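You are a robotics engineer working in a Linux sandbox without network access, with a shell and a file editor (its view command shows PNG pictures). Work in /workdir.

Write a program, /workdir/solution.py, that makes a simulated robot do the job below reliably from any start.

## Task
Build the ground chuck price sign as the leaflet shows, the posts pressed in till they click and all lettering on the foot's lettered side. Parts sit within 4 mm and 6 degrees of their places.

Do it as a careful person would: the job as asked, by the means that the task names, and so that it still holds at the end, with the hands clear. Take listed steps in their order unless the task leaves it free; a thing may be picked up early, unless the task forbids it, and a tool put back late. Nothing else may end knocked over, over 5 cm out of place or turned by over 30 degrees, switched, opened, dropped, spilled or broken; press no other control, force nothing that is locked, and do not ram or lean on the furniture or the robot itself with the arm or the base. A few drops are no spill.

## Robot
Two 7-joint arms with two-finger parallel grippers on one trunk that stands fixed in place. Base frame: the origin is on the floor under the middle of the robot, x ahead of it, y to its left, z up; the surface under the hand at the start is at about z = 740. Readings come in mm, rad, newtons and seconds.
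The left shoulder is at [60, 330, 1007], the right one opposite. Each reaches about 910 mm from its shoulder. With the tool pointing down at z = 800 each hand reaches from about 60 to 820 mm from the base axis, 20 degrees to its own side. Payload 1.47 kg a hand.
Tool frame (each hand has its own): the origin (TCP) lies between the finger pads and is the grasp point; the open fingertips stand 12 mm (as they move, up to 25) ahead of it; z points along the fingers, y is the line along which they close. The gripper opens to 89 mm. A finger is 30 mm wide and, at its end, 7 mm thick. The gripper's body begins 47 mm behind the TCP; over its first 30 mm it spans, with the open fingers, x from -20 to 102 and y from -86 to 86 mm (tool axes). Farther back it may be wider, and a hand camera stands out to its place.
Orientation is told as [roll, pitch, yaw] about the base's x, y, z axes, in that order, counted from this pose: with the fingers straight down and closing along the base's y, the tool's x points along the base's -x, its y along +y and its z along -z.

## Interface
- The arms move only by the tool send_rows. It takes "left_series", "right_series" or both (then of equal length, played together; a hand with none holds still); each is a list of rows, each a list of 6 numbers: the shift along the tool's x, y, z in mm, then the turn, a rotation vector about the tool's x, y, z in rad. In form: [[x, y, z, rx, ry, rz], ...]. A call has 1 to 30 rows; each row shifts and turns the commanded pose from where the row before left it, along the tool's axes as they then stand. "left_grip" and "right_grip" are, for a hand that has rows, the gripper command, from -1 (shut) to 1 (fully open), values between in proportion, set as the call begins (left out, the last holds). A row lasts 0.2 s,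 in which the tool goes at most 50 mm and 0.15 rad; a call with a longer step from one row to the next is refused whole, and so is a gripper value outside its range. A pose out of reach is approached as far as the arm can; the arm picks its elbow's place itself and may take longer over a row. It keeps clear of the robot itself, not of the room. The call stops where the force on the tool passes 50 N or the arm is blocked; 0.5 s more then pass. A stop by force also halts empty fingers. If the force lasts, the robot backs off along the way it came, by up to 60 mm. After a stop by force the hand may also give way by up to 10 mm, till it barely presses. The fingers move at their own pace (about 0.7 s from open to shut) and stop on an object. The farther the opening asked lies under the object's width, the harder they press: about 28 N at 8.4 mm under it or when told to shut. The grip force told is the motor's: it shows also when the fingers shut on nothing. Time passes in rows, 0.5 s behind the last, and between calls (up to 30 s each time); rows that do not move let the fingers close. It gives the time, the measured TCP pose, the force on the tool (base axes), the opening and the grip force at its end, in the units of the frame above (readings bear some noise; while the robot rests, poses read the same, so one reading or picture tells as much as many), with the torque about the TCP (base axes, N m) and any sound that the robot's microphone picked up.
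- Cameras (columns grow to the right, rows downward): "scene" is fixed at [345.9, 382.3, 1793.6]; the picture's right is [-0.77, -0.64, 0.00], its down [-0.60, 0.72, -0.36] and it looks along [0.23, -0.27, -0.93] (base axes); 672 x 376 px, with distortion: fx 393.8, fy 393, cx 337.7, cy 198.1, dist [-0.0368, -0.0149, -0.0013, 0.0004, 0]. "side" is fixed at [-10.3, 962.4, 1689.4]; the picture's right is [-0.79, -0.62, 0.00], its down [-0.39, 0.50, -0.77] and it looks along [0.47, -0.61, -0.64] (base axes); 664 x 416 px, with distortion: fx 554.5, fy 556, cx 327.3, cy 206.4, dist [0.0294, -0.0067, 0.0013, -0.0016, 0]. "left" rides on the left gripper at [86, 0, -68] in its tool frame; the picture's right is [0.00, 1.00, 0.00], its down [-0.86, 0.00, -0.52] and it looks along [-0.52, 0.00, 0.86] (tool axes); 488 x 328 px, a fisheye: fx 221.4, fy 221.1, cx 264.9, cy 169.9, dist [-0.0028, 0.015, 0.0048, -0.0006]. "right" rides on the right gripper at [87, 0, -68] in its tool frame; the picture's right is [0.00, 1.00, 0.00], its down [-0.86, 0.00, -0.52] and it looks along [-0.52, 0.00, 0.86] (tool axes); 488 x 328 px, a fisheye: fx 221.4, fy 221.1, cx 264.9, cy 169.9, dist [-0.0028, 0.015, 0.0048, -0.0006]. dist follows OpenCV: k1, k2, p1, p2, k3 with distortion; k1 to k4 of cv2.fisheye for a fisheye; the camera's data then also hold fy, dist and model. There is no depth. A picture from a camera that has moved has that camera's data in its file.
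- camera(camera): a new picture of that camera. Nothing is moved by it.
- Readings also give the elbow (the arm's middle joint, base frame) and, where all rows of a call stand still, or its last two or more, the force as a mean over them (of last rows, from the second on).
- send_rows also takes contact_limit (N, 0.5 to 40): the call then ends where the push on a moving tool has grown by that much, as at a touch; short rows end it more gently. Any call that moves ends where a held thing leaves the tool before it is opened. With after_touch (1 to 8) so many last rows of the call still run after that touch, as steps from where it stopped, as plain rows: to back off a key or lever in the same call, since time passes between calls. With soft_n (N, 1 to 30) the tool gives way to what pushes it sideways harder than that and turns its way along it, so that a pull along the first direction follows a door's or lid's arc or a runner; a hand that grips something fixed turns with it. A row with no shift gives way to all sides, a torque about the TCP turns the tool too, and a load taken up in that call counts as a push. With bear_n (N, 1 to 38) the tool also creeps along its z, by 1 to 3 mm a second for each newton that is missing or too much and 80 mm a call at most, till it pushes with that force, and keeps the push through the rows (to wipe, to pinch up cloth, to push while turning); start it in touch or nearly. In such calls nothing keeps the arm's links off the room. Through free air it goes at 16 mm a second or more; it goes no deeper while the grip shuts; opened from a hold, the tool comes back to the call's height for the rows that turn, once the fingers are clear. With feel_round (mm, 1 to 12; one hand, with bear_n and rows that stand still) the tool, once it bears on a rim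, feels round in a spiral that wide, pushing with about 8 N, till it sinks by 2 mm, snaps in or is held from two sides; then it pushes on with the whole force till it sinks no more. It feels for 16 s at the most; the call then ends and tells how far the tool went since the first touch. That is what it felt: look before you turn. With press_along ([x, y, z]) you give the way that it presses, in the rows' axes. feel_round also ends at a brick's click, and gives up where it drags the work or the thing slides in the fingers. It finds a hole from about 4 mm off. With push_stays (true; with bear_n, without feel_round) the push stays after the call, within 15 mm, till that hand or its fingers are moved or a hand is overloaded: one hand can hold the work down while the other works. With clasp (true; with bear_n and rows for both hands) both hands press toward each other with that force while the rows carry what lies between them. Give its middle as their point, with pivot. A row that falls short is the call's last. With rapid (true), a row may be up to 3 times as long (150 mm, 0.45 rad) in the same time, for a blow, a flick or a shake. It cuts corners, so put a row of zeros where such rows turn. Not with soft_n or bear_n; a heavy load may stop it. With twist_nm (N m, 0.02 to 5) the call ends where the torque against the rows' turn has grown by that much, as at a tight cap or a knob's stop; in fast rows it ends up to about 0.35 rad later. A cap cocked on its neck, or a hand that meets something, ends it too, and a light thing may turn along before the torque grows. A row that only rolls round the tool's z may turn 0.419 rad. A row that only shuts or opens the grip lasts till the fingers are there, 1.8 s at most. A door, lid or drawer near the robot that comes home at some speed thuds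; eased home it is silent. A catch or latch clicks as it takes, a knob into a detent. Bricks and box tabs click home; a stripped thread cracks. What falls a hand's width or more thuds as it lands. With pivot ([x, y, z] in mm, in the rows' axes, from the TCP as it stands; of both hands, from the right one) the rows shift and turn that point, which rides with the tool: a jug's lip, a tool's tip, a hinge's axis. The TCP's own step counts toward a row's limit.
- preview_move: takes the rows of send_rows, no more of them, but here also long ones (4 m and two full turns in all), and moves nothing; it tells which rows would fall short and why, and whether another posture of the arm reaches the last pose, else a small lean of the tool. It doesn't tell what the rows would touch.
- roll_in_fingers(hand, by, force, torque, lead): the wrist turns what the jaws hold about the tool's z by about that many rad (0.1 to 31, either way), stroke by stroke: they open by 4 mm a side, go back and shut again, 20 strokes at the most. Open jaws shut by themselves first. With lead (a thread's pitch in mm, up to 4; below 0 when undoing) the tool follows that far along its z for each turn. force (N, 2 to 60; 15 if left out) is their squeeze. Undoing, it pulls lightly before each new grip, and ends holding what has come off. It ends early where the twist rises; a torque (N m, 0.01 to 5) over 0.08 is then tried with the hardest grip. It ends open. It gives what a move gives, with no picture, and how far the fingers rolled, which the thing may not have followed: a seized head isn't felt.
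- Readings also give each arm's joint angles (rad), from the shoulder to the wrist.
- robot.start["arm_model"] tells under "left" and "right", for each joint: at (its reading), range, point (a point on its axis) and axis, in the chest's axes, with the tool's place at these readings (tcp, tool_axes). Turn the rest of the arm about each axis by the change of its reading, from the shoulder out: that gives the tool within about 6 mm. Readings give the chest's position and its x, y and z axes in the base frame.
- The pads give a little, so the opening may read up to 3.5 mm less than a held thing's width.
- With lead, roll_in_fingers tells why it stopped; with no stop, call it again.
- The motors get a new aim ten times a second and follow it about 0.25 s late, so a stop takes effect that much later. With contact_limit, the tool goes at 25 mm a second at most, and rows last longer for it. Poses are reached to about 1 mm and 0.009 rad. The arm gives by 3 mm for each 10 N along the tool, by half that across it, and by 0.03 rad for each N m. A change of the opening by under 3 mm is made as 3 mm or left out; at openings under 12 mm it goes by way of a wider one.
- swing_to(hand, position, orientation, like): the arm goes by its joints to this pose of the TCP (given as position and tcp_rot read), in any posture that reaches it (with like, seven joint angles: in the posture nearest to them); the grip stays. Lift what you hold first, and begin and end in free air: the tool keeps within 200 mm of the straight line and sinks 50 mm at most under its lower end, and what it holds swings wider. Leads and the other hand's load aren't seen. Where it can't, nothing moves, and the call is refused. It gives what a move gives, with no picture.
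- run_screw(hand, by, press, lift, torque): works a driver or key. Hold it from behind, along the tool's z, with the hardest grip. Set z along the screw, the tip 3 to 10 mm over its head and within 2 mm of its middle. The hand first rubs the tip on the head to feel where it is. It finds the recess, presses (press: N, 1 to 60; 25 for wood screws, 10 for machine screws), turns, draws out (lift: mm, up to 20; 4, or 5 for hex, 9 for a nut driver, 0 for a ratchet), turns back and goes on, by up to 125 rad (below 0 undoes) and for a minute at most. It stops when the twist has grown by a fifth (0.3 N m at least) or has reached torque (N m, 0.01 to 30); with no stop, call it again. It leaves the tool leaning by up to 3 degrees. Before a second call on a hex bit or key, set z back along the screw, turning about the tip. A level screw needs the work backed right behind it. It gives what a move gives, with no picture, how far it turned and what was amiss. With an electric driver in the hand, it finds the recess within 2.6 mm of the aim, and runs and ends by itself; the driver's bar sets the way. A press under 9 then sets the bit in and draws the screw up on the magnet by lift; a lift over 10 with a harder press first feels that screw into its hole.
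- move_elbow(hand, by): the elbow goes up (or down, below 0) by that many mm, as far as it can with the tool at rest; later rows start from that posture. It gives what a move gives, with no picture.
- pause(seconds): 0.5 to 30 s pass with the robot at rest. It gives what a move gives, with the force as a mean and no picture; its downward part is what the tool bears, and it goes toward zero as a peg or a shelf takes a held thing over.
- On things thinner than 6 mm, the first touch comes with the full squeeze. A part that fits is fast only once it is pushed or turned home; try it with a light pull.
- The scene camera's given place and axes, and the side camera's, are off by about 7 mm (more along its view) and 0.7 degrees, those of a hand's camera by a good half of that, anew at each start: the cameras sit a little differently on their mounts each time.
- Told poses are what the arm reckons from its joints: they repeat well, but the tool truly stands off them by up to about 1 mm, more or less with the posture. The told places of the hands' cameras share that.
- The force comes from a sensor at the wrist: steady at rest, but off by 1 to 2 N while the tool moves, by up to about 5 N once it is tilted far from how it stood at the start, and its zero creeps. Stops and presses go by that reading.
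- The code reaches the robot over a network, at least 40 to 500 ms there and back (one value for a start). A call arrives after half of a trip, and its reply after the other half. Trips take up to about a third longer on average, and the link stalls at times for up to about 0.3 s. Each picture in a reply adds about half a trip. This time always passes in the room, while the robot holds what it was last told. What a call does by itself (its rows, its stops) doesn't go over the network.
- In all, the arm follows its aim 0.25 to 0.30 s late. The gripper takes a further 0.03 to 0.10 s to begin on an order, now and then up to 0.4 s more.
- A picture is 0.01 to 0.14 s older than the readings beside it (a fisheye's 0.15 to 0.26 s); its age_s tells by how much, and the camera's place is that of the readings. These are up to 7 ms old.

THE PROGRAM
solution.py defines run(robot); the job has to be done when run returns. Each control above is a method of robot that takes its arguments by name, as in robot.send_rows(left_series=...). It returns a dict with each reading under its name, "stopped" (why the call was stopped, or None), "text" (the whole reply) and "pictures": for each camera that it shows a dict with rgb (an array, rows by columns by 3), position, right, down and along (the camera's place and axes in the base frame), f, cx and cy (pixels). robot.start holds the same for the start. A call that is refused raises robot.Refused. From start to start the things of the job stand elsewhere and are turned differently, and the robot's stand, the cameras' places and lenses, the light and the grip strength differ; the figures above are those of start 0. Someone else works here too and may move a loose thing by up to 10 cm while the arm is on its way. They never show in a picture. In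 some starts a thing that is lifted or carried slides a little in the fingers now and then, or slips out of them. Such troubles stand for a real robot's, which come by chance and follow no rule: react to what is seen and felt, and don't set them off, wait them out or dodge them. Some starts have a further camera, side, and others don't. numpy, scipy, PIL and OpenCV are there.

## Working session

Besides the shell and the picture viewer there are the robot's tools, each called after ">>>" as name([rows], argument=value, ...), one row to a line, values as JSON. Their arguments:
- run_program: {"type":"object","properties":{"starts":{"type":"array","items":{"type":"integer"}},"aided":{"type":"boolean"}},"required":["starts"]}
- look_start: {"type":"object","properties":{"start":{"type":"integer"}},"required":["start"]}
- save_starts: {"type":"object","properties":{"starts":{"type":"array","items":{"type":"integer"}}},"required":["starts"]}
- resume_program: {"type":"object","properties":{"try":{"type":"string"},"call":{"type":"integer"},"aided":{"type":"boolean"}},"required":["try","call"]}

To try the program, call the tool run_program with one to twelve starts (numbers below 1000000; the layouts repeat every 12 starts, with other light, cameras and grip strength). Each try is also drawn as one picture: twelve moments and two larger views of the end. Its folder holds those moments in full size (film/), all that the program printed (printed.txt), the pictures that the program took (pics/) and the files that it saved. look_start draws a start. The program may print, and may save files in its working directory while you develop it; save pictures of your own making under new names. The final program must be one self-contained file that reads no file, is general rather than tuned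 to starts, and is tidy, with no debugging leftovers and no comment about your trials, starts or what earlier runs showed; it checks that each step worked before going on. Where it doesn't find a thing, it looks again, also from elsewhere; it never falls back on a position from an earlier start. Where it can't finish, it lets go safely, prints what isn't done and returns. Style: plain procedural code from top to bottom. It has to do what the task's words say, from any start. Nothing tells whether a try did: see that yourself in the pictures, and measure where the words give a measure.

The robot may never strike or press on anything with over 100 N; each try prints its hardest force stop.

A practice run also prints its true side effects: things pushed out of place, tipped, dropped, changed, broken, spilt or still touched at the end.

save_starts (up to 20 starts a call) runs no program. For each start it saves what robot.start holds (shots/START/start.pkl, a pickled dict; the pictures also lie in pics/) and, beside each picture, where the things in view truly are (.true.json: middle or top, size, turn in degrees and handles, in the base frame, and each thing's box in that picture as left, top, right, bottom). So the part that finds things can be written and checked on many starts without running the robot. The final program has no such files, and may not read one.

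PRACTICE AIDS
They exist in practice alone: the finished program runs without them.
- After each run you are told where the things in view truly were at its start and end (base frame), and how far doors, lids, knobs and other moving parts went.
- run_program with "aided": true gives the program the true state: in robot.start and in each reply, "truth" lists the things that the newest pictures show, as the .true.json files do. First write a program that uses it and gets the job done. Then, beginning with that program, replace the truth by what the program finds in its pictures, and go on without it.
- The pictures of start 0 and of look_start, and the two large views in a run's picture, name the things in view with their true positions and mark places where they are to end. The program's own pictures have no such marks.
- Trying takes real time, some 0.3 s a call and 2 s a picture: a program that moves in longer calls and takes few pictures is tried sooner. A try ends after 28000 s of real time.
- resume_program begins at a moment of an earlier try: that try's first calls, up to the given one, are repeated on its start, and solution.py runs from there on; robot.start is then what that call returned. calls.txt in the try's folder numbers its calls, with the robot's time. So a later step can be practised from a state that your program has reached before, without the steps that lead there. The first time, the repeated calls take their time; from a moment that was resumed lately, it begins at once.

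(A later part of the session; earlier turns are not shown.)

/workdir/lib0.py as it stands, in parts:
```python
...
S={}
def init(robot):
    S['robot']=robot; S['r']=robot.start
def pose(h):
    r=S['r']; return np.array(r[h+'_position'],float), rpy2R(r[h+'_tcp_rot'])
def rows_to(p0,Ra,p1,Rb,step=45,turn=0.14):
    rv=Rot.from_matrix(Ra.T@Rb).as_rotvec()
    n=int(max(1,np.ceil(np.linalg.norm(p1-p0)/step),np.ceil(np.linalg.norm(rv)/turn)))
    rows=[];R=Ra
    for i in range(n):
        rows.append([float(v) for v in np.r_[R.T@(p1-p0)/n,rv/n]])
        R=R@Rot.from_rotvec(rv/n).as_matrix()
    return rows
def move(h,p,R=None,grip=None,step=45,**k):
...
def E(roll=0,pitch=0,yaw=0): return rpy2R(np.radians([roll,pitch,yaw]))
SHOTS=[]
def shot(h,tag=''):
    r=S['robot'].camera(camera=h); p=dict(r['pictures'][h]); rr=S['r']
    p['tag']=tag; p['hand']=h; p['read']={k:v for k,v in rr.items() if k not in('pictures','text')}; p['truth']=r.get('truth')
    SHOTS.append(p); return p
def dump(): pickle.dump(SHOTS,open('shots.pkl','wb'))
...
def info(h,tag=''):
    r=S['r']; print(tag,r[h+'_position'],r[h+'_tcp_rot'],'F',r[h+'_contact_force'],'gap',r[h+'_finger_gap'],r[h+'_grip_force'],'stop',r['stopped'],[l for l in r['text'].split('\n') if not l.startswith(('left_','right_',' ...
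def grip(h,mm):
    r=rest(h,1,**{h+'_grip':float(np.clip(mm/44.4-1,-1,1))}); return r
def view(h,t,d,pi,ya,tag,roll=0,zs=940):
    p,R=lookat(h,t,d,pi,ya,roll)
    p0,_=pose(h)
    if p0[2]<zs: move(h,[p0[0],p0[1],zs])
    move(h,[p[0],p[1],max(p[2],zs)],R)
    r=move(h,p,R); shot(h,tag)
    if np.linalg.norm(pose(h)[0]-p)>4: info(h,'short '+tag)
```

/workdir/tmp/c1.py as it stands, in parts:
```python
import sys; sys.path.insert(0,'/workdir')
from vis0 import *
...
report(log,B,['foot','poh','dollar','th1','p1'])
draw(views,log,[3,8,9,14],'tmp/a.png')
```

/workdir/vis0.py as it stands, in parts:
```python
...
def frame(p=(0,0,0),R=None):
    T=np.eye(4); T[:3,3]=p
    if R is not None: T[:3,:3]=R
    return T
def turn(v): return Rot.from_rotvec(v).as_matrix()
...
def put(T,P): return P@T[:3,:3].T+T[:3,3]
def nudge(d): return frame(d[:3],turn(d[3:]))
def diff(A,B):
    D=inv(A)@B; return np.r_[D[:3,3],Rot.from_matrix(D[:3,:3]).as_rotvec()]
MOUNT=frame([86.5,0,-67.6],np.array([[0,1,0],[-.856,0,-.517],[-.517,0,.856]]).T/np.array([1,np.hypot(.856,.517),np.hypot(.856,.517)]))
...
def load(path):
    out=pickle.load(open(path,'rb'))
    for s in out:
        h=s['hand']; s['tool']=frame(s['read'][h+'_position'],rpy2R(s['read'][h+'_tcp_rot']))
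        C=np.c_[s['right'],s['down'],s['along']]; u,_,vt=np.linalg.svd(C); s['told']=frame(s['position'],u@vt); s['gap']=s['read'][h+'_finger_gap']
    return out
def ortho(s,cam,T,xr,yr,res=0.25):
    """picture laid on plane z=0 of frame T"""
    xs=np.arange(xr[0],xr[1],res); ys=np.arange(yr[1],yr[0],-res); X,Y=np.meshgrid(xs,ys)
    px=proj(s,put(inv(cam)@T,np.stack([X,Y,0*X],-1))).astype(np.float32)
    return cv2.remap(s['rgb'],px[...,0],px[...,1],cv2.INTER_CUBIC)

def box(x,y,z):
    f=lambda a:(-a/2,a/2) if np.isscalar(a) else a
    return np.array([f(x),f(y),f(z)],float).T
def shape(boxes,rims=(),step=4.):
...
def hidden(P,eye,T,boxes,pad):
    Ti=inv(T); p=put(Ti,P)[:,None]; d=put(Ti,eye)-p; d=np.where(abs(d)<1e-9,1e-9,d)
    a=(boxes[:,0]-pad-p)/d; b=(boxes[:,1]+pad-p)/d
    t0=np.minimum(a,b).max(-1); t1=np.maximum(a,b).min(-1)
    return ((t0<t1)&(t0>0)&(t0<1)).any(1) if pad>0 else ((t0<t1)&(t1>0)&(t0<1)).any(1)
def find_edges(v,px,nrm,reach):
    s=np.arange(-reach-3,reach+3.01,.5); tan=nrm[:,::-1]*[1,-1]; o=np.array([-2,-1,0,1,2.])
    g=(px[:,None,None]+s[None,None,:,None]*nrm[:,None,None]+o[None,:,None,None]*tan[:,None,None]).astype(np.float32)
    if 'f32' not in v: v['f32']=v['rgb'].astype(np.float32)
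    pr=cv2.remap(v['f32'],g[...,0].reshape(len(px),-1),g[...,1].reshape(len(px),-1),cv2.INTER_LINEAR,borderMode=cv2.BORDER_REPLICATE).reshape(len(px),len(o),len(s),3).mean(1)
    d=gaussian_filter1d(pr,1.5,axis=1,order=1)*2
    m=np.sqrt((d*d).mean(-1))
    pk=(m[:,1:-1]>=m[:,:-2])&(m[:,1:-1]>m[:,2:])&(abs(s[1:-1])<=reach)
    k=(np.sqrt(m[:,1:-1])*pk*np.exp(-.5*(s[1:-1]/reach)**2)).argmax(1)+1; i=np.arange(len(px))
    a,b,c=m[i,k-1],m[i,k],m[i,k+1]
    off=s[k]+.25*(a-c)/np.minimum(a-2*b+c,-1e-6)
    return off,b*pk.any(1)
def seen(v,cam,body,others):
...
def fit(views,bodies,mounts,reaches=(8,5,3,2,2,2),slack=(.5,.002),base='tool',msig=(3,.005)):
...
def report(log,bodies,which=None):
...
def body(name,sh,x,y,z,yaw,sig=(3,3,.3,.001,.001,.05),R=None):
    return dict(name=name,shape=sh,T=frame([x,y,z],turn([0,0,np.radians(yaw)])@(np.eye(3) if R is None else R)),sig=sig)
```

```bash
cd /workdir
python - <<'E'
import re
s=open('vis0.py').read()
s=s.replace("return ((t0<t1)&(t0>0)&(t0<1)).any(1) if pad>0 else ((t0<t1)&(t1>0)&(t0<1)).any(1)","return ((t0<t1)&(t1>0)&(t0<1)).any(1)")
open('vis0.py','w').write(s)
E
cat > tmp/c2.py <<'E'
import sys; sys.path.insert(0,'/workdir')
from vis0 import *
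FOOT=shape([box(280,100,(0,12)),box(266,32,(12,36))],[(s*115,0,34,25,19) for s in(-1,1)])
TH=shape([box(260,50,(0,20))]); PH=shape([box(250,50,(0,16))]); PANEL=shape([box(218,6,(0,52))])
RAIL=shape([box(204,18,(0,22)),box(218,6,(0,22))],[(s*40,0,20,31,7) for s in range(-2,3)])
BAR=shape([box(264,27,(0,20)),box(36,18,(20,30))],[(0,0,28,21,7)])
FH=shape([box(100,50,(0,20))])
sh=load('runs/005_start4/shots.pkl'); views=sh[:11]
B=[body('foot',FOOT,608,0,740,-90),body('ph1',PH,508,330,740,-90),body('ph2',PH,583,282,740,-87),body('red',PANEL,583,282,748,-87,(1,1,1,.01,.02,.02)),body('blue',PANEL,508,330,748,-90,(1,1,1,.01,.02,.02)),
   body('rail',RAIL,652,280,740,-94),body('bar',BAR,730,313,740,-92),body('fh',FH,724,78,740,-112)]
M={'left':MOUNT.copy()}
log=fit(views,B,M,(12,10,8,6,5,4,3,3,3,3),slack=(1,.003))
print('mount',diff(MOUNT,M['left']).round(4),M['left'][:3,3].round(2))
for v in views: print('  ',v['tag'],v['tool'][:3,3],(v['tool'][:3,:3]@v['slack'][:3,3]).round(2),(diff(np.eye(4),v['slack'])[3:]*1000).round(1))
report(log,B); report(log,B,['foot','rail','bar','fh'])
N={b['name']:b['T'] for b in B}
def O(vi,T,xr,yr,res=.125):
    im=ortho(views[vi],views[vi]['cam'],T,xr,yr,res)[:,:,::-1]; im=(255*np.clip(im/200.,0,1)**.6).astype(np.uint8).copy()
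    for x in range(int(np.ceil(xr[0]/5))*5,xr[1],5):
        for y in range(int(np.ceil(yr[0]/5))*5,yr[1],5): cv2.circle(im,(int((x-xr[0])/res),int((yr[1]-y)/res)),1,(0,0,255) if x%10==0 and y%10==0 else (0,255,0),-1)
    cv2.putText(im,f'{xr} {yr}',(2,14),0,.5,(255,255,0),1); return im
up=frame(R=turn([np.pi/2,0,0]))
ims=[O(8,N['foot']@frame([0,0,36]),(-145,-85),(-25,25)),O(9,N['foot']@frame([0,0,36]),(-145,-85),(-25,25)),O(4,N['rail']@frame([0,0,22]),(55,115),(-25,25)),
     O(1,N['rail']@frame([0,0,22]),(-30,30),(-25,25)),O(5,N['bar']@frame([0,0,30]),(-30,30),(-25,25)),O(3,N['bar']@frame([0,0,30]),(-30,30),(-25,25))]
fl=O(10,N['fh']@frame([0,-3,0])@up,(-60,60),(15,65))
rl=O(8,N['rail']@frame([109,0,0])@frame(R=turn([0,0,np.pi/2]))@up,(-30,30),(-15,35))
cv2.imwrite('tmp/a.png',np.vstack([np.hstack(ims[:3]),np.hstack(ims[3:]),np.hstack([fl,rl])]))
pickle.dump(M,open('tmp/m4.pkl','wb'))
E
python tmp/c2.py
```

```text
mount [-1.3872e+00 -2.2501e+00  6.0243e+00 -7.0000e-04  2.0000e-04  3.0000e-03] [ 85.31  -1.39 -61.28]
   parts [627.1 291.2 887.6] [ 0.85  0.42 -1.01] [ 1.1 -2.6  0.5]
   parts [677.  290.1 829.3] [-0.67 -0.47 -1.99] [ 0.   0.6 -1.6]
   parts [669.4 299.2 838.2] [ 0.8   0.06 -1.23] [-3.1 -2.3 -2.1]
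   parts [659.3 302.9 836.8] [-1.49 -0.33  2.26] [ 7.1  8.9 12.2]
   parts [661.5 243.7 810. ] [-2.58  0.23  1.95] [ 3.4 -5.6  1.4]
   parts [685.3 289.7 861.7] [ 0.73 -0.7  -0.19] [ 3.4 -0.5  4.8]
   parts [702.9 154.  935.4] [1.76 0.33 3.76] [-3.   2.  -2.7]
   foot [607.6  32.7 874.4] [ 0.31  1.14 -0.82] [-0.6  1.  -3.3]
   foot [608.2 149.5 800.7] [ 0.24 -0.57 -1.24] [-4.1 -1.4 -3. ]
   foot [642.3 115.  801.2] [-0.87 -1.34 -0.56] [-1.5 -2.5 -1.8]
   flag [694.   88.5 841.3] [ 0.79 -1.41 -0.9 ] [-3.5  1.7 -3.5]
foot [6.0727e+02 5.0000e-02 7.4100e+02] [ 2.000e-02  1.000e-02 -9.009e+01] rms 0.42
ph1 [507.1  331.68 740.25] [-1.000e-02  5.000e-02 -9.015e+01] rms 0.61
ph2 [582.99 283.18 740.52] [-2.000e-02  8.000e-02 -8.746e+01] rms 0.5
red [583.16 283.3  749.38] [ -0.21   0.1  -87.45] rms 0.31
blue [507.75 330.44 746.86] [  0.35  -1.04 -90.06] rms 0.54
rail [651.98 280.82 740.21] [ 5.000e-02 -6.000e-02 -9.423e+01] rms 0.46
bar [730.97 314.21 738.68] [ 5.000e-02  5.000e-02 -9.249e+01] rms 0.53
fh [726.77  81.05 739.31] [ 4.0000e-02 -2.0000e-02 -1.1226e+02] rms 0.59
foot [6.0727e+02 5.0000e-02 7.4100e+02] [ 2.000e-02  1.000e-02 -9.009e+01] rms 0.42
     b0 y=-50 z=0 [0.22 0.02] [0.23 1.41]
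     b0 y=-50 z=12 [-0.01  0.04] [0.09 0.24]
     b0 y=50 z=0 [0.1  0.42] [0.2 0.5]
     b0 y=50 z=12 [-0.07  0.19] [0.1  0.21]
     b0 x=-140 z=0 [1.21 0.25] [0.37 0.68]
     b0 x=-140 z=12 [0.15 0.7 ] [0.07 0.16]
     b0 x=140 z=12 [0.42 0.85] [1.27 0.68]
     b0 x=-140 y=-50 [-0.1   0.43] [0.47 0.53]
     b0 x=-140 y=50 [ 0.54 -0.61] [0.94 0.61]
     b1 y=-16 z=36 [0.59 1.07] [0.13 0.35]
     b1 y=16 z=36 [-0.02 -0.36] [0.05 0.15]
     b1 x=-133 z=36 [-1.18 -0.45] [0.29 0.39]
     b1 x=-133 y=-16 [-0.25  0.01] [0.48 0.26]
     b1 x=-133 y=16 [-0.75  0.33] [0.7  0.48]
rail [651.98 280.82 740.21] [ 5.000e-02 -6.000e-02 -9.423e+01] rms 0.46
     b0 y=-9 z=0 [ 0.18 -0.35] [0.13 0.45]
     b0 y=-9 z=22 [-0.16 -0.23] [0.07 0.14]
     b0 y=9 z=0 [0.16 0.39] [0.2  0.36]
     b0 y=9 z=22 [-0.    0.08] [0.05 0.1 ]
     b0 x=102 z=0 [-0.24  0.42] [0.54 0.92]
     b0 x=-102 z=22 [0.34 0.22] [0.76 0.99]
     b0 x=102 z=22 [-0.19  0.24] [0.22 0.33]
     b0 x=-102 y=-9 [-0.05  0.24] [0.88 0.42]
     b0 x=-102 y=9 [-0.47 -0.47] [0.77 0.47]
     b0 x=102 y=-9 [-0.26 -0.09] [0.48 0.2 ]
     b0 x=102 y=9 [ 0.4  -0.46] [0.63 0.45]
     b1 y=-3 z=0 [0.51 0.28] [0.51 1.29]
     b1 y=-3 z=22 [-0.24 -0.63] [0.26 0.59]
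     b1 y=3 z=22 [-0.07 -0.39] [0.34 0.85]
     b1 x=109 z=0 [0.09 0.93] [0.48 1.  ]
     b1 x=-109 z=22 [0.14 0.11] [0.84 1.08]
     b1 x=109 z=22 [ 0.27 -0.34] [0.31 0.48]
     b1 x=-109 y=-3 [-0.02 -0.04] [0.92 0.6 ]
     b1 x=-109 y=3 [-0.66 -0.41] [0.74 0.76]
     b1 x=109 y=-3 [-0.03 -0.25] [0.64 0.41]
     b1 x=109 y=3 [0.08 0.03] [0.56 0.43]
bar [730.97 314.21 738.68] [ 5.000e-02  5.000e-02 -9.249e+01] rms 0.53
     b0 y=-13.5 z=0 [-0.7   2.22] [0.16 0.34]
     b0 y=-13.5 z=20 [-0.05 -0.55] [0.06 0.1 ]
     b0 y=13.5 z=0 [-0.16  0.01] [0.32 1.39]
     b0 y=13.5 z=20 [-0.09 -0.21] [0.08 0.12]
     b0 x=132 z=0 [0.04 1.26] [0.25 0.73]
     b0 x=-132 z=20 [ 0.09 -0.04] [0.94 0.83]
     b0 x=132 z=20 [0.2  0.07] [0.18 0.32]
     b0 x=-132 y=-13.5 [-0.56 -0.26] [0.92 0.56]
     b0 x=-132 y=13.5 [-0.03  0.25] [1.38 0.46]
     b0 x=132 y=-13.5 [0.28 0.38] [0.67 0.91]
     b0 x=132 y=13.5 [-0.07  0.7 ] [0.29 0.52]
     b1 y=-9 z=30 [-0.21  0.87] [0.17 0.26]
     b1 y=9 z=30 [0.54 0.27] [0.7 0.8]
     b1 x=-18 z=30 [-0.11 -0.28] [0.48 0.72]
     b1 x=18 z=30 [-0.05  0.63] [0.58 0.98]
     b1 x=18 y=9 [-0.16  0.21] [0.48 0.85]
fh [726.77  81.05 739.31] [ 4.0000e-02 -2.0000e-02 -1.1226e+02] rms 0.59
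     b0 y=-25 z=0 [0.13 0.58] [0.22 0.34]
     b0 y=-25 z=20 [-0.34  0.16] [0.15 0.16]
     b0 y=25 z=0 [-0.13  0.01] [0.21 1.41]
     b0 y=25 z=20 [-0.38  0.36] [0.38 0.36]
     b0 x=-50 z=0 [ 0.67 -1.01] [0.66 0.84]
     b0 x=50 z=0 [ 0.5 -0.3] [0.77 1.23]
     b0 x=-50 z=20 [-0.02 -1.09] [0.33 0.43]
     b0 x=50 z=20 [-0.06 -0.01] [0.5  0.67]
     b0 x=-50 y=25 [0.02 0.52] [0.73 0.58]
     b0 x=50 y=-25 [-0.   -0.45] [1.   0.47]
```

View /workdir/tmp/a.png

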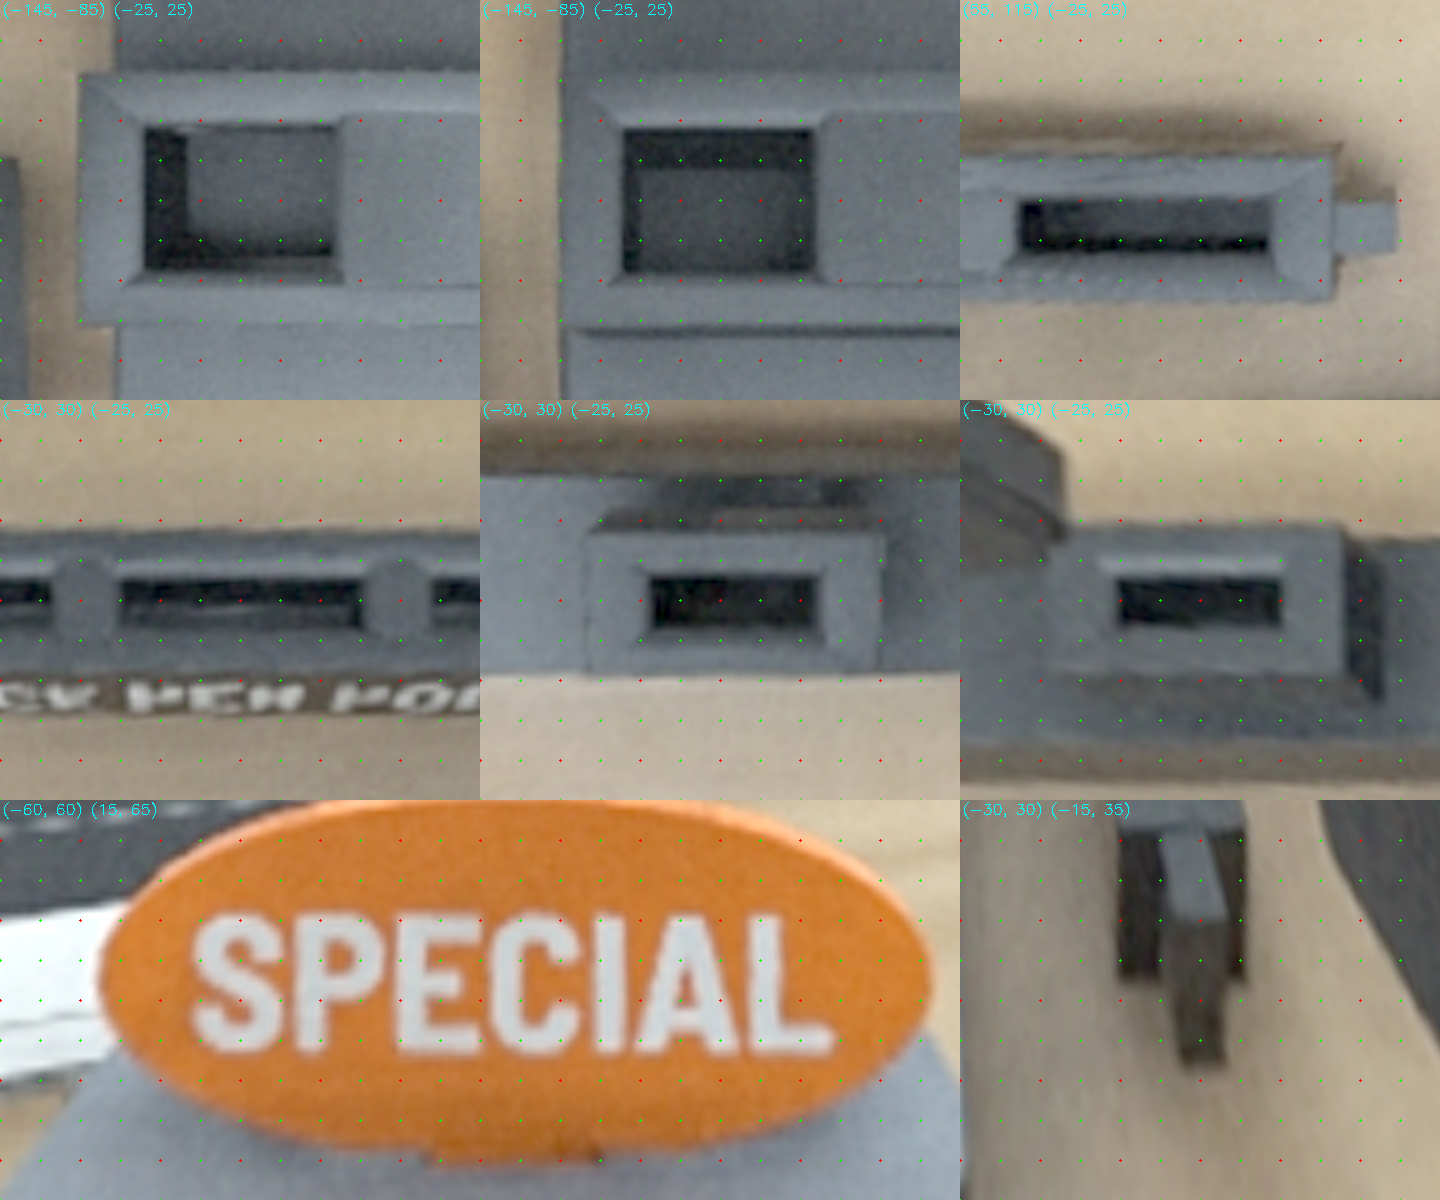

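```bash
cd /workdir
sed -i 's/FOOT=shape.*/FOOT=shape([box(280,100,(0,12)),box(270.6,32,(12,36))],[(s*115,0,34,24.6,18.6) for s in(-1,1)])/; s/^report(log,B,\[.*/report(log,B,["foot","poh","th1","th2"])/' tmp/c1.py; python tmp/c1.py | cut -c1-110 | grep -v -E '^(four|six|seven|point)' | head -120
```

```text
tool mount [ 2.0840e+00  9.7240e-01 -3.2769e+00  2.2000e-03  4.2000e-03  3.0000e-03] [ 87.36   2.08 -70.91]
   gap [-0.67  0.45  0.82] [-1.8  1.3 -1.4]
   foot [-0.57  1.74  1.57] [-3.4  1.2 -1.8]
   foot [-0.96  1.33  0.92] [-2.8 -0.5 -0.7]
   foot [0.69 1.47 0.22] [ 0.4 -1.2 -0.8]
   foot [0.19 0.59 0.08] [-0.9  0.2 -2.3]
   foot [0.22 0.33 0.63] [-0.2  1.   0.2]
   foot [ 0.1  -0.34  0.74] [ 0.8 -1.3 -1.2]
   socket [ 0.02  0.56 -0.45] [-2.5  1.1 -1.2]
   socket [-0.05  1.04 -0.13] [-0.1  0.5  0.9]
   tile [-2.29 -1.24 -0.27] [1.  2.  0.4]
   tile [-2.07 -0.87  0.34] [1.6 1.7 0.8]
   tile [-1.39 -1.3  -0.11] [ 0.  -1.5  0.2]
   four [-0.35 -0.53 -0.04] [-0.7 -0.1 -0.7]
   posts [2.45 0.28 1.07] [0.5 0.9 1.1]
   posts [ 2.45  0.19 -0.31] [ 2.6 -1.7  4. ]
   posts [ 1.7   0.29 -0.05] [ 3.7 -2.7  2.8]
foot [607.69 101.07 740.54] [-3.000e-02  5.000e-02 -8.999e+01] rms 0.39
th1 [ 527.17 -230.21  740.54] [ 5.000e-02 -1.000e-02 -9.003e+01] rms 0.39
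th2 [ 633.03 -230.48  740.23] [ 2.000e-02 -5.000e-02 -8.998e+01] rms 0.36
poh [ 831.42 -145.26  739.64] [ 1.100e-01 -6.000e-02 -8.246e+01] rms 0.38
p1 [817.11 -50.72 745.94] [ -0.85  -0.15 -77.21] rms 0.75
p2 [ 826.47 -110.62  746.72] [ 9.000e-02 -3.000e-02 -8.261e+01] rms 0.5
dollar [ 372.56 -185.7   745.64] [90.01  0.   11.82] rms 0.41
nine [742.73  21.95 745.69] [ 90.    -0.   -95.17] rms 0.49
eight [ 727.88 -128.45  745.67] [ 90.     0.   174.54] rms 0.42
told mount [ 2.0876e+00  8.4850e-01 -3.1820e+00  2.3000e-03  4.2000e-03  3.1000e-03] [ 87.42   2.09 -70.76]
   gap [-0.75  0.49  0.94] [-1.7  0.9 -1.2]
   foot [-0.67  1.91  1.68] [-3.2  0.5 -1.1]
   foot [-0.96  1.61  0.84] [-3.5 -1.  -1.2]
   foot [0.69 1.1  0.5 ] [ 0.5 -1.3  0.1]
   foot [0.14 0.6  0.05] [-1.9  0.3 -1.9]
   foot [ 0.1  -0.1   0.67] [-0.6  1.5 -0.3]
   foot [-0.35 -0.32  0.52] [ 0.7 -1.1 -0.4]
   socket [-0.4   0.31 -0.57] [-2.   1.6 -1.6]
   socket [-0.07  0.98 -0.38] [0.5 0.2 0.4]
   tile [-2.32 -1.03 -0.36] [1.  2.  0.4]
   tile [-2.5  -0.8   0.33] [1.6 1.3 0.8]
   tile [-1.95 -1.36 -0.22] [ 1.1 -1.1  0.1]
   four [-0.82 -0.55 -0.01] [-1.4  0.5 -1.3]
   posts [2.26 0.61 1.14] [0.6 1.  0.9]
   posts [ 2.25  0.27 -0.42] [ 2.  -1.2  3.8]
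   posts [ 1.49  0.49 -0.16] [ 4.5 -2.9  3. ]
foot [608.62 101.06 740.57] [-4.000e-02  5.000e-02 -9.004e+01] rms 0.39
th1 [ 527.82 -230.15  740.56] [ 4.000e-02 -1.000e-02 -9.008e+01] rms 0.39
th2 [ 633.65 -230.5   740.25] [ 2.000e-02 -5.000e-02 -9.005e+01] rms 0.37
poh [ 832.13 -145.46  739.6 ] [ 1.100e-01 -6.000e-02 -8.252e+01] rms 0.38
p1 [817.59 -50.94 745.78] [ -1.04  -0.15 -77.29] rms 0.75
p2 [ 827.05 -110.8   746.53] [-6.000e-02 -2.000e-02 -8.268e+01] rms 0.5
dollar [ 373.32 -185.56  745.67] [90.01  0.   11.78] rms 0.41
nine [743.59  21.84 745.69] [ 90.    -0.   -95.22] rms 0.5
eight [ 728.6  -128.55  745.66] [ 90.     0.   174.48] rms 0.42
foot [608.62 101.06 740.57] [-4.000e-02  5.000e-02 -9.004e+01] rms 0.39
     b0 y=-50 z=0 [0.05 2.11] [0.12 0.33]
     b0 y=-50 z=12 [-0.01  0.05] [0.05 0.11]
     b0 y=50 z=0 [-0.89 -2.23] [0.23 1.07]
     b0 y=50 z=12 [ 0.28 -0.51] [0.11 0.22]
     b0 x=140 z=0 [0.33 2.47] [0.21 0.73]
     b0 x=-140 z=12 [-0.67  0.49] [0.57 0.75]
     b0 x=140 z=12 [0.07 0.22] [0.11 0.28]
     b0 x=-140 y=-50 [-0.3   0.23] [0.93 0.65]
     b0 x=140 y=-50 [0.02 0.29] [0.59 0.59]
     b1 y=-16 z=36 [ 0.18 -1.05] [0.07 0.16]
     b1 y=16 z=36 [-0.01 -0.18] [0.04 0.11]
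     b1 x=-135.3 z=36 [-0.26  0.43] [0.7  0.82]
     b1 x=135.3 z=36 [ 0.19 -0.52] [0.17 0.34]
     b1 x=-135.3 y=-16 [-1.12  0.39] [0.9  0.63]
     b1 x=-135.3 y=16 [-0.24  0.06] [1.27 0.63]
     b1 x=135.3 y=-16 [0.07 0.07] [0.53 0.49]
     b1 x=135.3 y=16 [-0.19  0.13] [0.86 0.79]
th1 [ 527.82 -230.15  740.56] [ 4.000e-02 -1.000e-02 -9.008e+01] rms 0.39
     b0 y=-25 z=0 [ 0.62 -0.22] [0.19 0.24]
     b0 y=-25 z=20 [-0.07 -0.17] [0.08 0.09]
     b0 y=25 z=0 [-0.35  0.36] [0.25 0.55]
     b0 y=25 z=20 [ 0.07 -0.13] [0.11 0.12]
     b0 x=-130 z=0 [0.03 0.72] [0.3  0.48]
     b0 x=-130 z=20 [-0.23 -0.22] [0.13 0.18]
     b0 x=130 z=20 [0.51 0.54] [1.1  0.93]
     b0 x=-130 y=-25 [-0.04 -0.19] [0.32 0.33]
     b0 x=-130 y=25 [ 0.02 -0.09] [0.45 0.26]
     b0 x=130 y=-25 [ 0.58 -0.35] [1.19 0.73]
th2 [ 633.65 -230.5   740.25] [ 2.000e-02 -5.000e-02 -9.005e+01] rms 0.37
     b0 y=-25 z=0 [0.01 0.98] [0.21 0.33]
     b0 y=-25 z=20 [-0.13 -0.35] [0.11 0.15]
     b0 y=25 z=0 [-0.27 -0.31] [0.43 1.35]
     b0 y=25 z=20 [ 0.01 -0.02] [0.14 0.2 ]
     b0 x=-130 z=0 [0.02 0.78] [0.33 0.52]
     b0 x=-130 z=20 [-0.24 -0.13] [0.28 0.37]
     b0 x=130 z=20 [ 0.78 -0.02] [1.01 0.71]
     b0 x=-130 y=-25 [-0.09 -0.19] [0.35 0.25]
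     b0 x=-130 y=25 [-0.02  0.23] [0.53 0.36]
     b0 x=130 y=-25 [ 0.71 -0.44] [1.03 0.82]
poh [ 832.13 -145.46  739.6 ] [ 1.100e-01 -6.000e-02 -8.252e+01] rms 0.38
     b0 y=-25 z=0 [0.41 0.67] [0.21 0.3 ]
     b0 y=-25 z=28 [-0.14 -0.39] [0.18 0.24]
     b0 y=25 z=28 [ 0.   -0.19] [0.34 0.34]
     b0 x=-130 z=0 [0.07 0.58] [0.59 1.08]
     b0 x=-130 z=28 [-0.22 -0.15] [0.16 0.3 ]
     b0 x=130 z=28 [0.29 0.18] [0.6  0.69]
     b0 x=-130 y=-25 [-0.35  0.16] [0.31 0.42]
     b0 x=-130 y=25 [-0.28 -0.11] [0.69 0.96]
     b0 x=130 y=-25 [0.83 0.33] [0.74 0.59]
```

```bash
cd /workdir; python - <<'E'
s=open('vis0.py').read()
s=s.replace("""    if 'f32' not in v: v['f32']=v['rgb'].astype(np.float32)
""","""    if 'f32' not in v: v['f32']=((v['rgb']/255.)**CFG['gamma']).astype(np.float32)
""").replace("""    m=np.sqrt((d*d).mean(-1))
""","""    m=np.sqrt((d*d).mean(-1)); d=gaussian_filter1d(255*pr**(1/CFG['gamma']),1.5,axis=1,order=1)*2; m0=np.sqrt((d*d).mean(-1))
""").replace("k=(np.sqrt(m[:,1:-1])*pk","k=(np.sqrt(m0[:,1:-1])*pk").replace("return off,b*pk.any(1)","return off,m0[i,k]*pk.any(1)").replace("def box(","CFG={'gamma':1}\ndef box(")
open('vis0.py','w').write(s)
E
cat > tmp/c3.py <<'E'
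import sys; sys.path.insert(0,'/workdir')
from vis0 import *
np.set_printoptions(suppress=True,linewidth=200)
FOOT=shape([box(280,100,(0,12)),box(270.6,32,(12,36))],[(s*115,0,34,24.6,18.6) for s in(-1,1)])
TH=shape([box(260,50,(0,20))]); PH=shape([box(250,50,(0,16))])
TILE=shape([box(36,12,(12,64)),box(30,6,(0,12))])
POST=shape([box(24,18,(0,161))]); POH=shape([box(260,50,(0,28))])
for gam in(1,1.6,2.2,3):
    CFG['gamma']=gam
    sh=load('runs/004_start0/shots.pkl'); views=sh[:1]+sh[8:]
    B=[body('foot',FOOT,608,100,740,-90),body('th1',TH,528,-230,740,-90),body('th2',TH,633,-230,740,-90),body('poh',POH,830,-145,740,-82),
       body('four',TILE,528,-198,749,-90,(1,1,1,.02,.02,.02)),body('six',TILE,528,-326,749,-90,(1,1,1,.02,.02,.02)),body('seven',TILE,633,-198,749,-90,(1,1,1,.02,.02,.02)),body('point',TILE,588,-197,740,-106),
       body('p1',POST,817,-51,748,-82,(.1,.1,.1,.002,.002,.002)),body('p2',POST,825,-110,748,-82,(1,1,1,.02,.02,.02))]
    for n,x,y,yaw in(('dollar',381,-215,12),('nine',710,24,-95),('eight',730,-96,175)):
        b=body(n,TILE,x,y,746,yaw,(3,.3,3,.001,.05,.001),turn([np.pi/2,0,0])); b['T']=b['T']@frame([0,0,-32]); B.append(b)
    M={'right':MOUNT.copy()}
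    log=fit(views,B,M,(12,10,8,6,5,4,3,3,3,3),slack=(1,.003))
    print(gam,'mount',diff(MOUNT,M['right']).round(4),M['right'][:3,3].round(2))
    sl=np.array([np.r_[v['tool'][:3,:3]@v['slack'][:3,3],diff(np.eye(4),v['slack'])[3:]*1000] for v in views]); print(sl.std(0).round(2)); print(sl[:,0].round(1))
    off=np.concatenate([l[5] for l in log]);w=np.concatenate([l[7] for l in log]); print('rms',np.sqrt((w*off**2).sum()/w.sum()),w.sum())
    print([(b['name'],put(b['T'],np.array([0,0,32.])).round(1).tolist()) for b in B if b['name'] in('foot','dollar','eight','poh','th1')])
E
python tmp/c3.py
```

```text
1 mount [ 1.9721  1.0421 -3.4146  0.0024  0.0041  0.0034] [ 87.37   1.97 -71.06]
[1.33 0.91 0.57 1.92 1.24 1.58]
[-0.9 -0.7 -1.2  0.6  0.1 -0.1 -0.2 -0.1 -0.3 -2.5 -2.2 -1.5 -0.6  2.3  2.1  1.5]
rms 0.41296403222373046 8671.410024279154
[('foot', [607.5, 100.9, 772.6]), ('th1', [526.9, -230.3, 772.6]), ('poh', [831.0, -145.6, 771.8]), ('dollar', [378.9, -217.1, 745.6]), ('eight', [730.6, -96.8, 745.7])]
1.6 mount [ 2.0102  1.0405 -3.3769  0.0023  0.004   0.0033] [ 87.36   2.01 -71.03]
[1.3  0.87 0.49 1.87 1.25 1.61]
[-0.8 -0.7 -1.3  0.6  0.2  0.  -0.2 -0.1 -0.2 -2.5 -2.2 -1.4 -0.5  2.3  1.9  1.5]
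rms 0.3984100773793107 8803.104349339803
[('foot', [607.5, 100.8, 772.7]), ('th1', [526.9, -230.3, 772.6]), ('poh', [831.0, -145.6, 771.8]), ('dollar', [379.0, -217.1, 745.5]), ('eight', [730.6, -96.8, 745.7])]
2.2 mount [ 2.0277  1.0505 -3.3479  0.0024  0.0039  0.0032] [ 87.33   2.03 -71.01]
[1.28 0.83 0.43 1.86 1.33 1.71]
[-0.7 -0.6 -1.3  0.6  0.2  0.  -0.3 -0.1 -0.2 -2.5 -2.3 -1.3 -0.5  2.3  1.8  1.5]
rms 0.3975515239277202 8784.046088395091
[('foot', [607.5, 100.8, 772.8]), ('th1', [526.9, -230.3, 772.7]), ('poh', [830.9, -145.6, 771.9]), ('dollar', [379.1, -217.2, 745.4]), ('eight', [730.5, -96.8, 745.7])]
3 mount [ 2.0259  1.0299 -3.3029  0.0025  0.0039  0.0031] [ 87.33   2.03 -70.96]
[1.24 0.82 0.38 1.88 1.37 1.79]
[-0.7 -0.5 -1.4  0.4  0.2 -0.1 -0.5 -0.2 -0.3 -2.4 -2.4 -1.2 -0.6  2.3  1.6  1.2]
rms 0.4009990392617749 8707.164400063208
[('foot', [607.3, 100.7, 773.0]), ('th1', [526.8, -230.2, 772.8]), ('poh', [830.7, -145.5, 771.9]), ('dollar', [379.1, -217.2, 745.3]), ('eight', [730.3, -96.8, 745.7])]
```

```bash
cd /workdir; sed -i 's/^for gam in(1,1.6,2.2,3):/for gam,fs,dk in((2,.99,0),(2,.995,0),(2,1.005,0),(2,1.01,0),(2,1,.01),(2,1,-.01)):/; s/^    B=\[body(.foot/    for v in views: v["f"]*=fs; v["fy"]*=fs; v["dist"]=v["dist"]+[dk,0,0,0]\n&/; s/print(gam,/print(fs,dk,/' tmp/c3.py; python tmp/c3.py
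```

```text
0.99 0 mount [ 1.7828  1.3501 -0.7948  0.0041  0.0054  0.0037] [ 85.76   1.78 -68.98]
[1.32 0.75 0.61 3.18 1.64 1.57]
[-0.2  0.  -0.9  1.   0.8  0.4 -0.4  0.3 -0.3 -2.8 -2.3 -1.1 -1.   1.9  2.   1.5]
rms 0.40278011576244543 8734.729505508123
[('foot', [607.9, 101.0, 772.4]), ('th1', [526.8, -230.0, 772.5]), ('poh', [830.8, -145.2, 772.2]), ('dollar', [379.0, -217.2, 745.4]), ('eight', [730.4, -96.7, 745.6])]
0.995 0 mount [ 1.7992  1.213  -2.0405  0.0034  0.0052  0.0037] [ 86.52   1.8  -69.97]
[1.29 0.79 0.5  2.15 1.26 1.13]
[-0.5 -0.2 -1.1  0.9  0.6  0.3 -0.4  0.2 -0.2 -2.6 -2.3 -1.2 -0.7  1.9  1.9  1.6]
rms 0.3991114228704072 8775.030242298337
[('foot', [607.8, 100.9, 772.5]), ('th1', [526.8, -230.1, 772.6]), ('poh', [830.8, -145.3, 772.0]), ('dollar', [379.0, -217.1, 745.4]), ('eight', [730.4, -96.8, 745.6])]
1.005 0 mount [ 2.0254  0.8811 -4.6467  0.0015  0.004   0.0033] [ 88.15   2.03 -72.03]
[1.31 0.96 0.62 1.71 1.26 1.73]
[-1.  -0.8 -1.4  0.6  0.2  0.  -0.2 -0.1 -0.1 -2.3 -2.2 -1.4 -0.3  2.4  1.8  1.6]
rms 0.39567371790849293 8807.624251456557
[('foot', [607.4, 100.7, 772.8]), ('th1', [526.9, -230.4, 772.7]), ('poh', [831.0, -145.6, 771.7]), ('dollar', [379.0, -217.1, 745.5]), ('eight', [730.6, -96.9, 745.6])]
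1.01 0 mount [ 2.0196  0.7113 -5.9496  0.0007  0.0041  0.0035] [ 88.97   2.02 -73.06]
[1.35 1.1  0.83 2.03 1.41 1.82]
[-1.4 -0.9 -1.6  0.6  0.1 -0.  -0.1 -0.2  0.  -2.2 -2.2 -1.5 -0.2  2.4  1.9  1.7]
rms 0.39847138439675306 8798.292112805833
[('foot', [607.4, 100.7, 772.9]), ('th1', [526.9, -230.4, 772.7]), ('poh', [831.0, -145.6, 771.6]), ('dollar', [379.0, -217.0, 745.5]), ('eight', [730.6, -97.0, 745.6])]
1 0.01 mount [ 2.1334  1.3209 -4.5945  0.0033  0.004   0.0029] [ 87.74   2.13 -72.22]
[1.28 1.23 0.82 2.52 1.56 1.9 ]
[-0.6 -0.6 -1.9  0.6 -0.1 -0.2 -0.1 -0.4 -0.4 -2.1 -2.2 -1.3 -0.   2.3  1.9  1.5]
rms 0.4060150694236755 8687.141636429536
[('foot', [607.2, 100.5, 772.9]), ('th1', [527.1, -230.6, 772.7]), ('poh', [831.1, -145.5, 771.5]), ('dollar', [379.4, -216.8, 745.5]), ('eight', [730.7, -97.0, 745.6])]
1 -0.01 mount [ 1.5533  0.7574 -2.3581  0.0017  0.0053  0.0044] [ 87.07   1.55 -70.01]
[1.5  0.77 0.61 3.97 2.01 1.74]
[-1.2 -0.3 -0.9  0.8  0.9  0.4 -0.6  0.5 -0.  -3.2 -2.5 -1.5 -1.4  2.1  2.2  1.5]
rms 0.41507559506564357 8656.51345855898
[('foot', [607.9, 101.1, 772.4]), ('th1', [526.3, -229.8, 772.4]), ('poh', [830.7, -145.4, 772.2]), ('dollar', [378.3, -217.4, 745.4]), ('eight', [730.2, -96.7, 745.6])]
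```

```bash
cd /workdir; cat > tmp/c4.py <<'E'
import sys; sys.path.insert(0,'/workdir')
from vis0 import *
np.set_printoptions(suppress=True,linewidth=200)
sh=load('runs/004_start0/shots.pkl'); M=MOUNT@nudge(np.array([2.0,1.05,-3.1,.0024,.004,.0032]))
v=sh[16]; ims=[]
def O(v,T,xr,yr,res=.1):
    im=ortho(v,M,T,xr,yr,res)[:,:,::-1]; im=(255*np.clip(im/200.,0,1)**.6).astype(np.uint8).copy()
    for x in range(int(np.ceil(xr[0]/5))*5,xr[1],5):
        for y in range(int(np.ceil(yr[0]/5))*5,yr[1],5): cv2.circle(im,(int((x-xr[0])/res),int((yr[1]-y)/res)),1,(0,0,255) if x%10==0 and y%10==0 else (0,255,0),-1)
    cv2.putText(im,f'{xr} {yr}',(2,14),0,.5,(255,255,0),1); return im
for s in(1,-1): ims.append(O(v,frame([0,s*44.4,0],np.array([[1,0,0],[0,0,1],[0,-1,0]]).T),(-20,20),(-35,20)))
for s in(1,-1): ims.append(O(v,frame([16,0,0],np.array([[0,s,0],[0,0,1],[s,0,0]]).T),(35,75),(-35,20)))
cv2.imwrite('tmp/a.png',np.hstack(ims))
E
python tmp/c4.py
```

```text
(no output)
```

View /workdir/tmp/a.png

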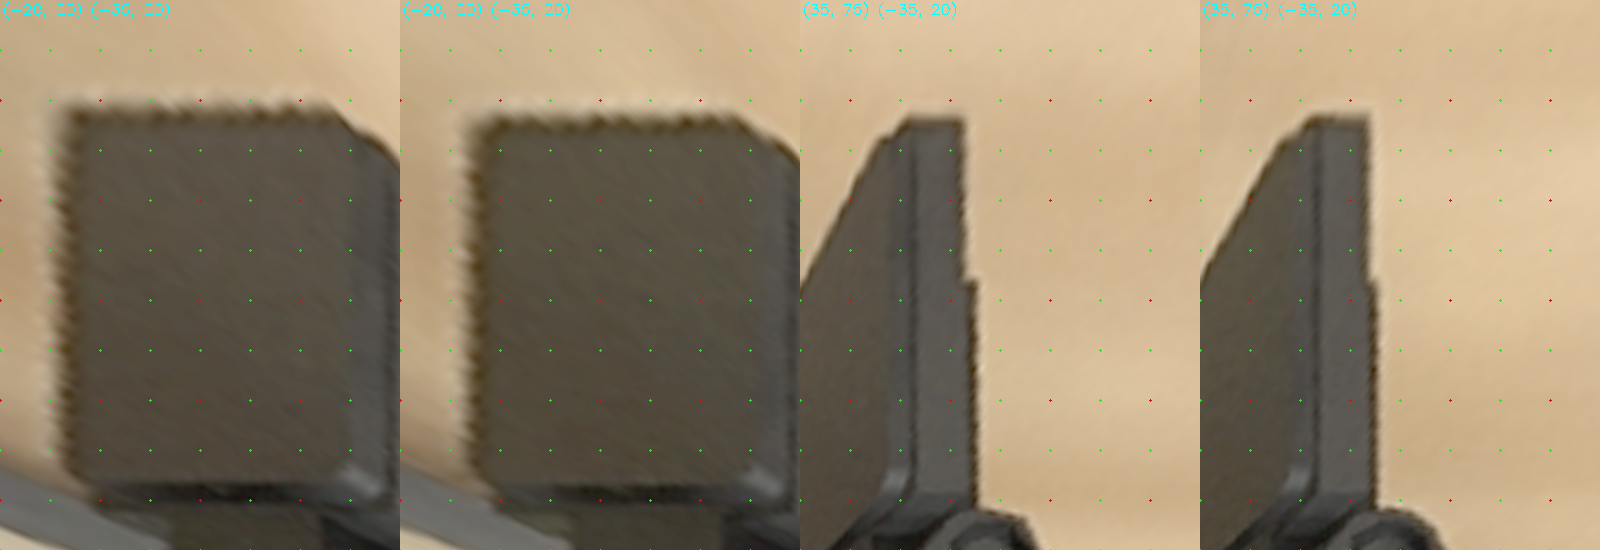

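```bash
cd /workdir; cat >> lib0.py <<'E'
def both(pl,Rl,pr,Rr):
    rows={}
    for h,p,R in(('left',pl,Rl),('right',pr,Rr)):
        p0,Ra=pose(h); rows[h]=rows_to(p0,Ra,np.array(p,float),R)
    n=max(map(len,rows.values()))
    for h in rows: rows[h]+=[[0]*6]*(n-len(rows[h]))
    for k in range(0,n,30):
        S['r']=S['robot'].send_rows(left_series=rows['left'][k:k+30],right_series=rows['right'][k:k+30])
def wait(): S['r']=S['robot'].pause(seconds=.5)
E
cat > solution.py <<'E'
import sys,os
sys.path.insert(0,'/workdir')
from lib0 import *
def run(robot):
    init(robot); L,Rr='left','right'
    for x,yl,yr in((400,520,0),(400,300,-220),(400,80,-450),(620,80,-450),(620,300,-220),(620,520,0)):
        both([x,yl,1010],E(0,5,0),[x,yr,1010],E(0,5,0)); wait(); shot(L,'survey'); shot(Rr,'survey'); info(L); info(Rr)
    y0=[t for s in SHOTS for t in s['truth'] if t['name']=='tile holder'][0]['centre'][1]
    y0=round((y0+330)/50)*50
    both([400,520,1010],E(),[400,-300,1010],E())
    for h,sg in((L,1),(Rr,-1)):
        for pi,ya in((0,0),(10,60),(0,120),(0,180)):
            view(h,[580,y0+sg*(60 if sg>0 else 130),760],270,pi,sg*ya,'cal',zs=930); SHOTS.pop(); wait(); shot(h,'cal')
        move(h,[480,sg*300,980],E(0,0,sg*90)); move(h,[320,sg*430,980],E())
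    for h,sg in((L,1),(Rr,-1)):
        for g in(89,0):
            move(h,[320,sg*430,780]); grip(h,g); move(h,[320,sg*430,745],contact_limit=3,step=3); info(h,f'touch {g}')
        move(h,[320,sg*430,850])
    dump()
E
sed -i 's/    r=move(h,p,R); shot(h,tag)/    r=move(h,p,R); SHOTS.append(0) if tag=="cal" else (wait(),shot(h,tag))/' lib0.py
```

```text
(no output)
```

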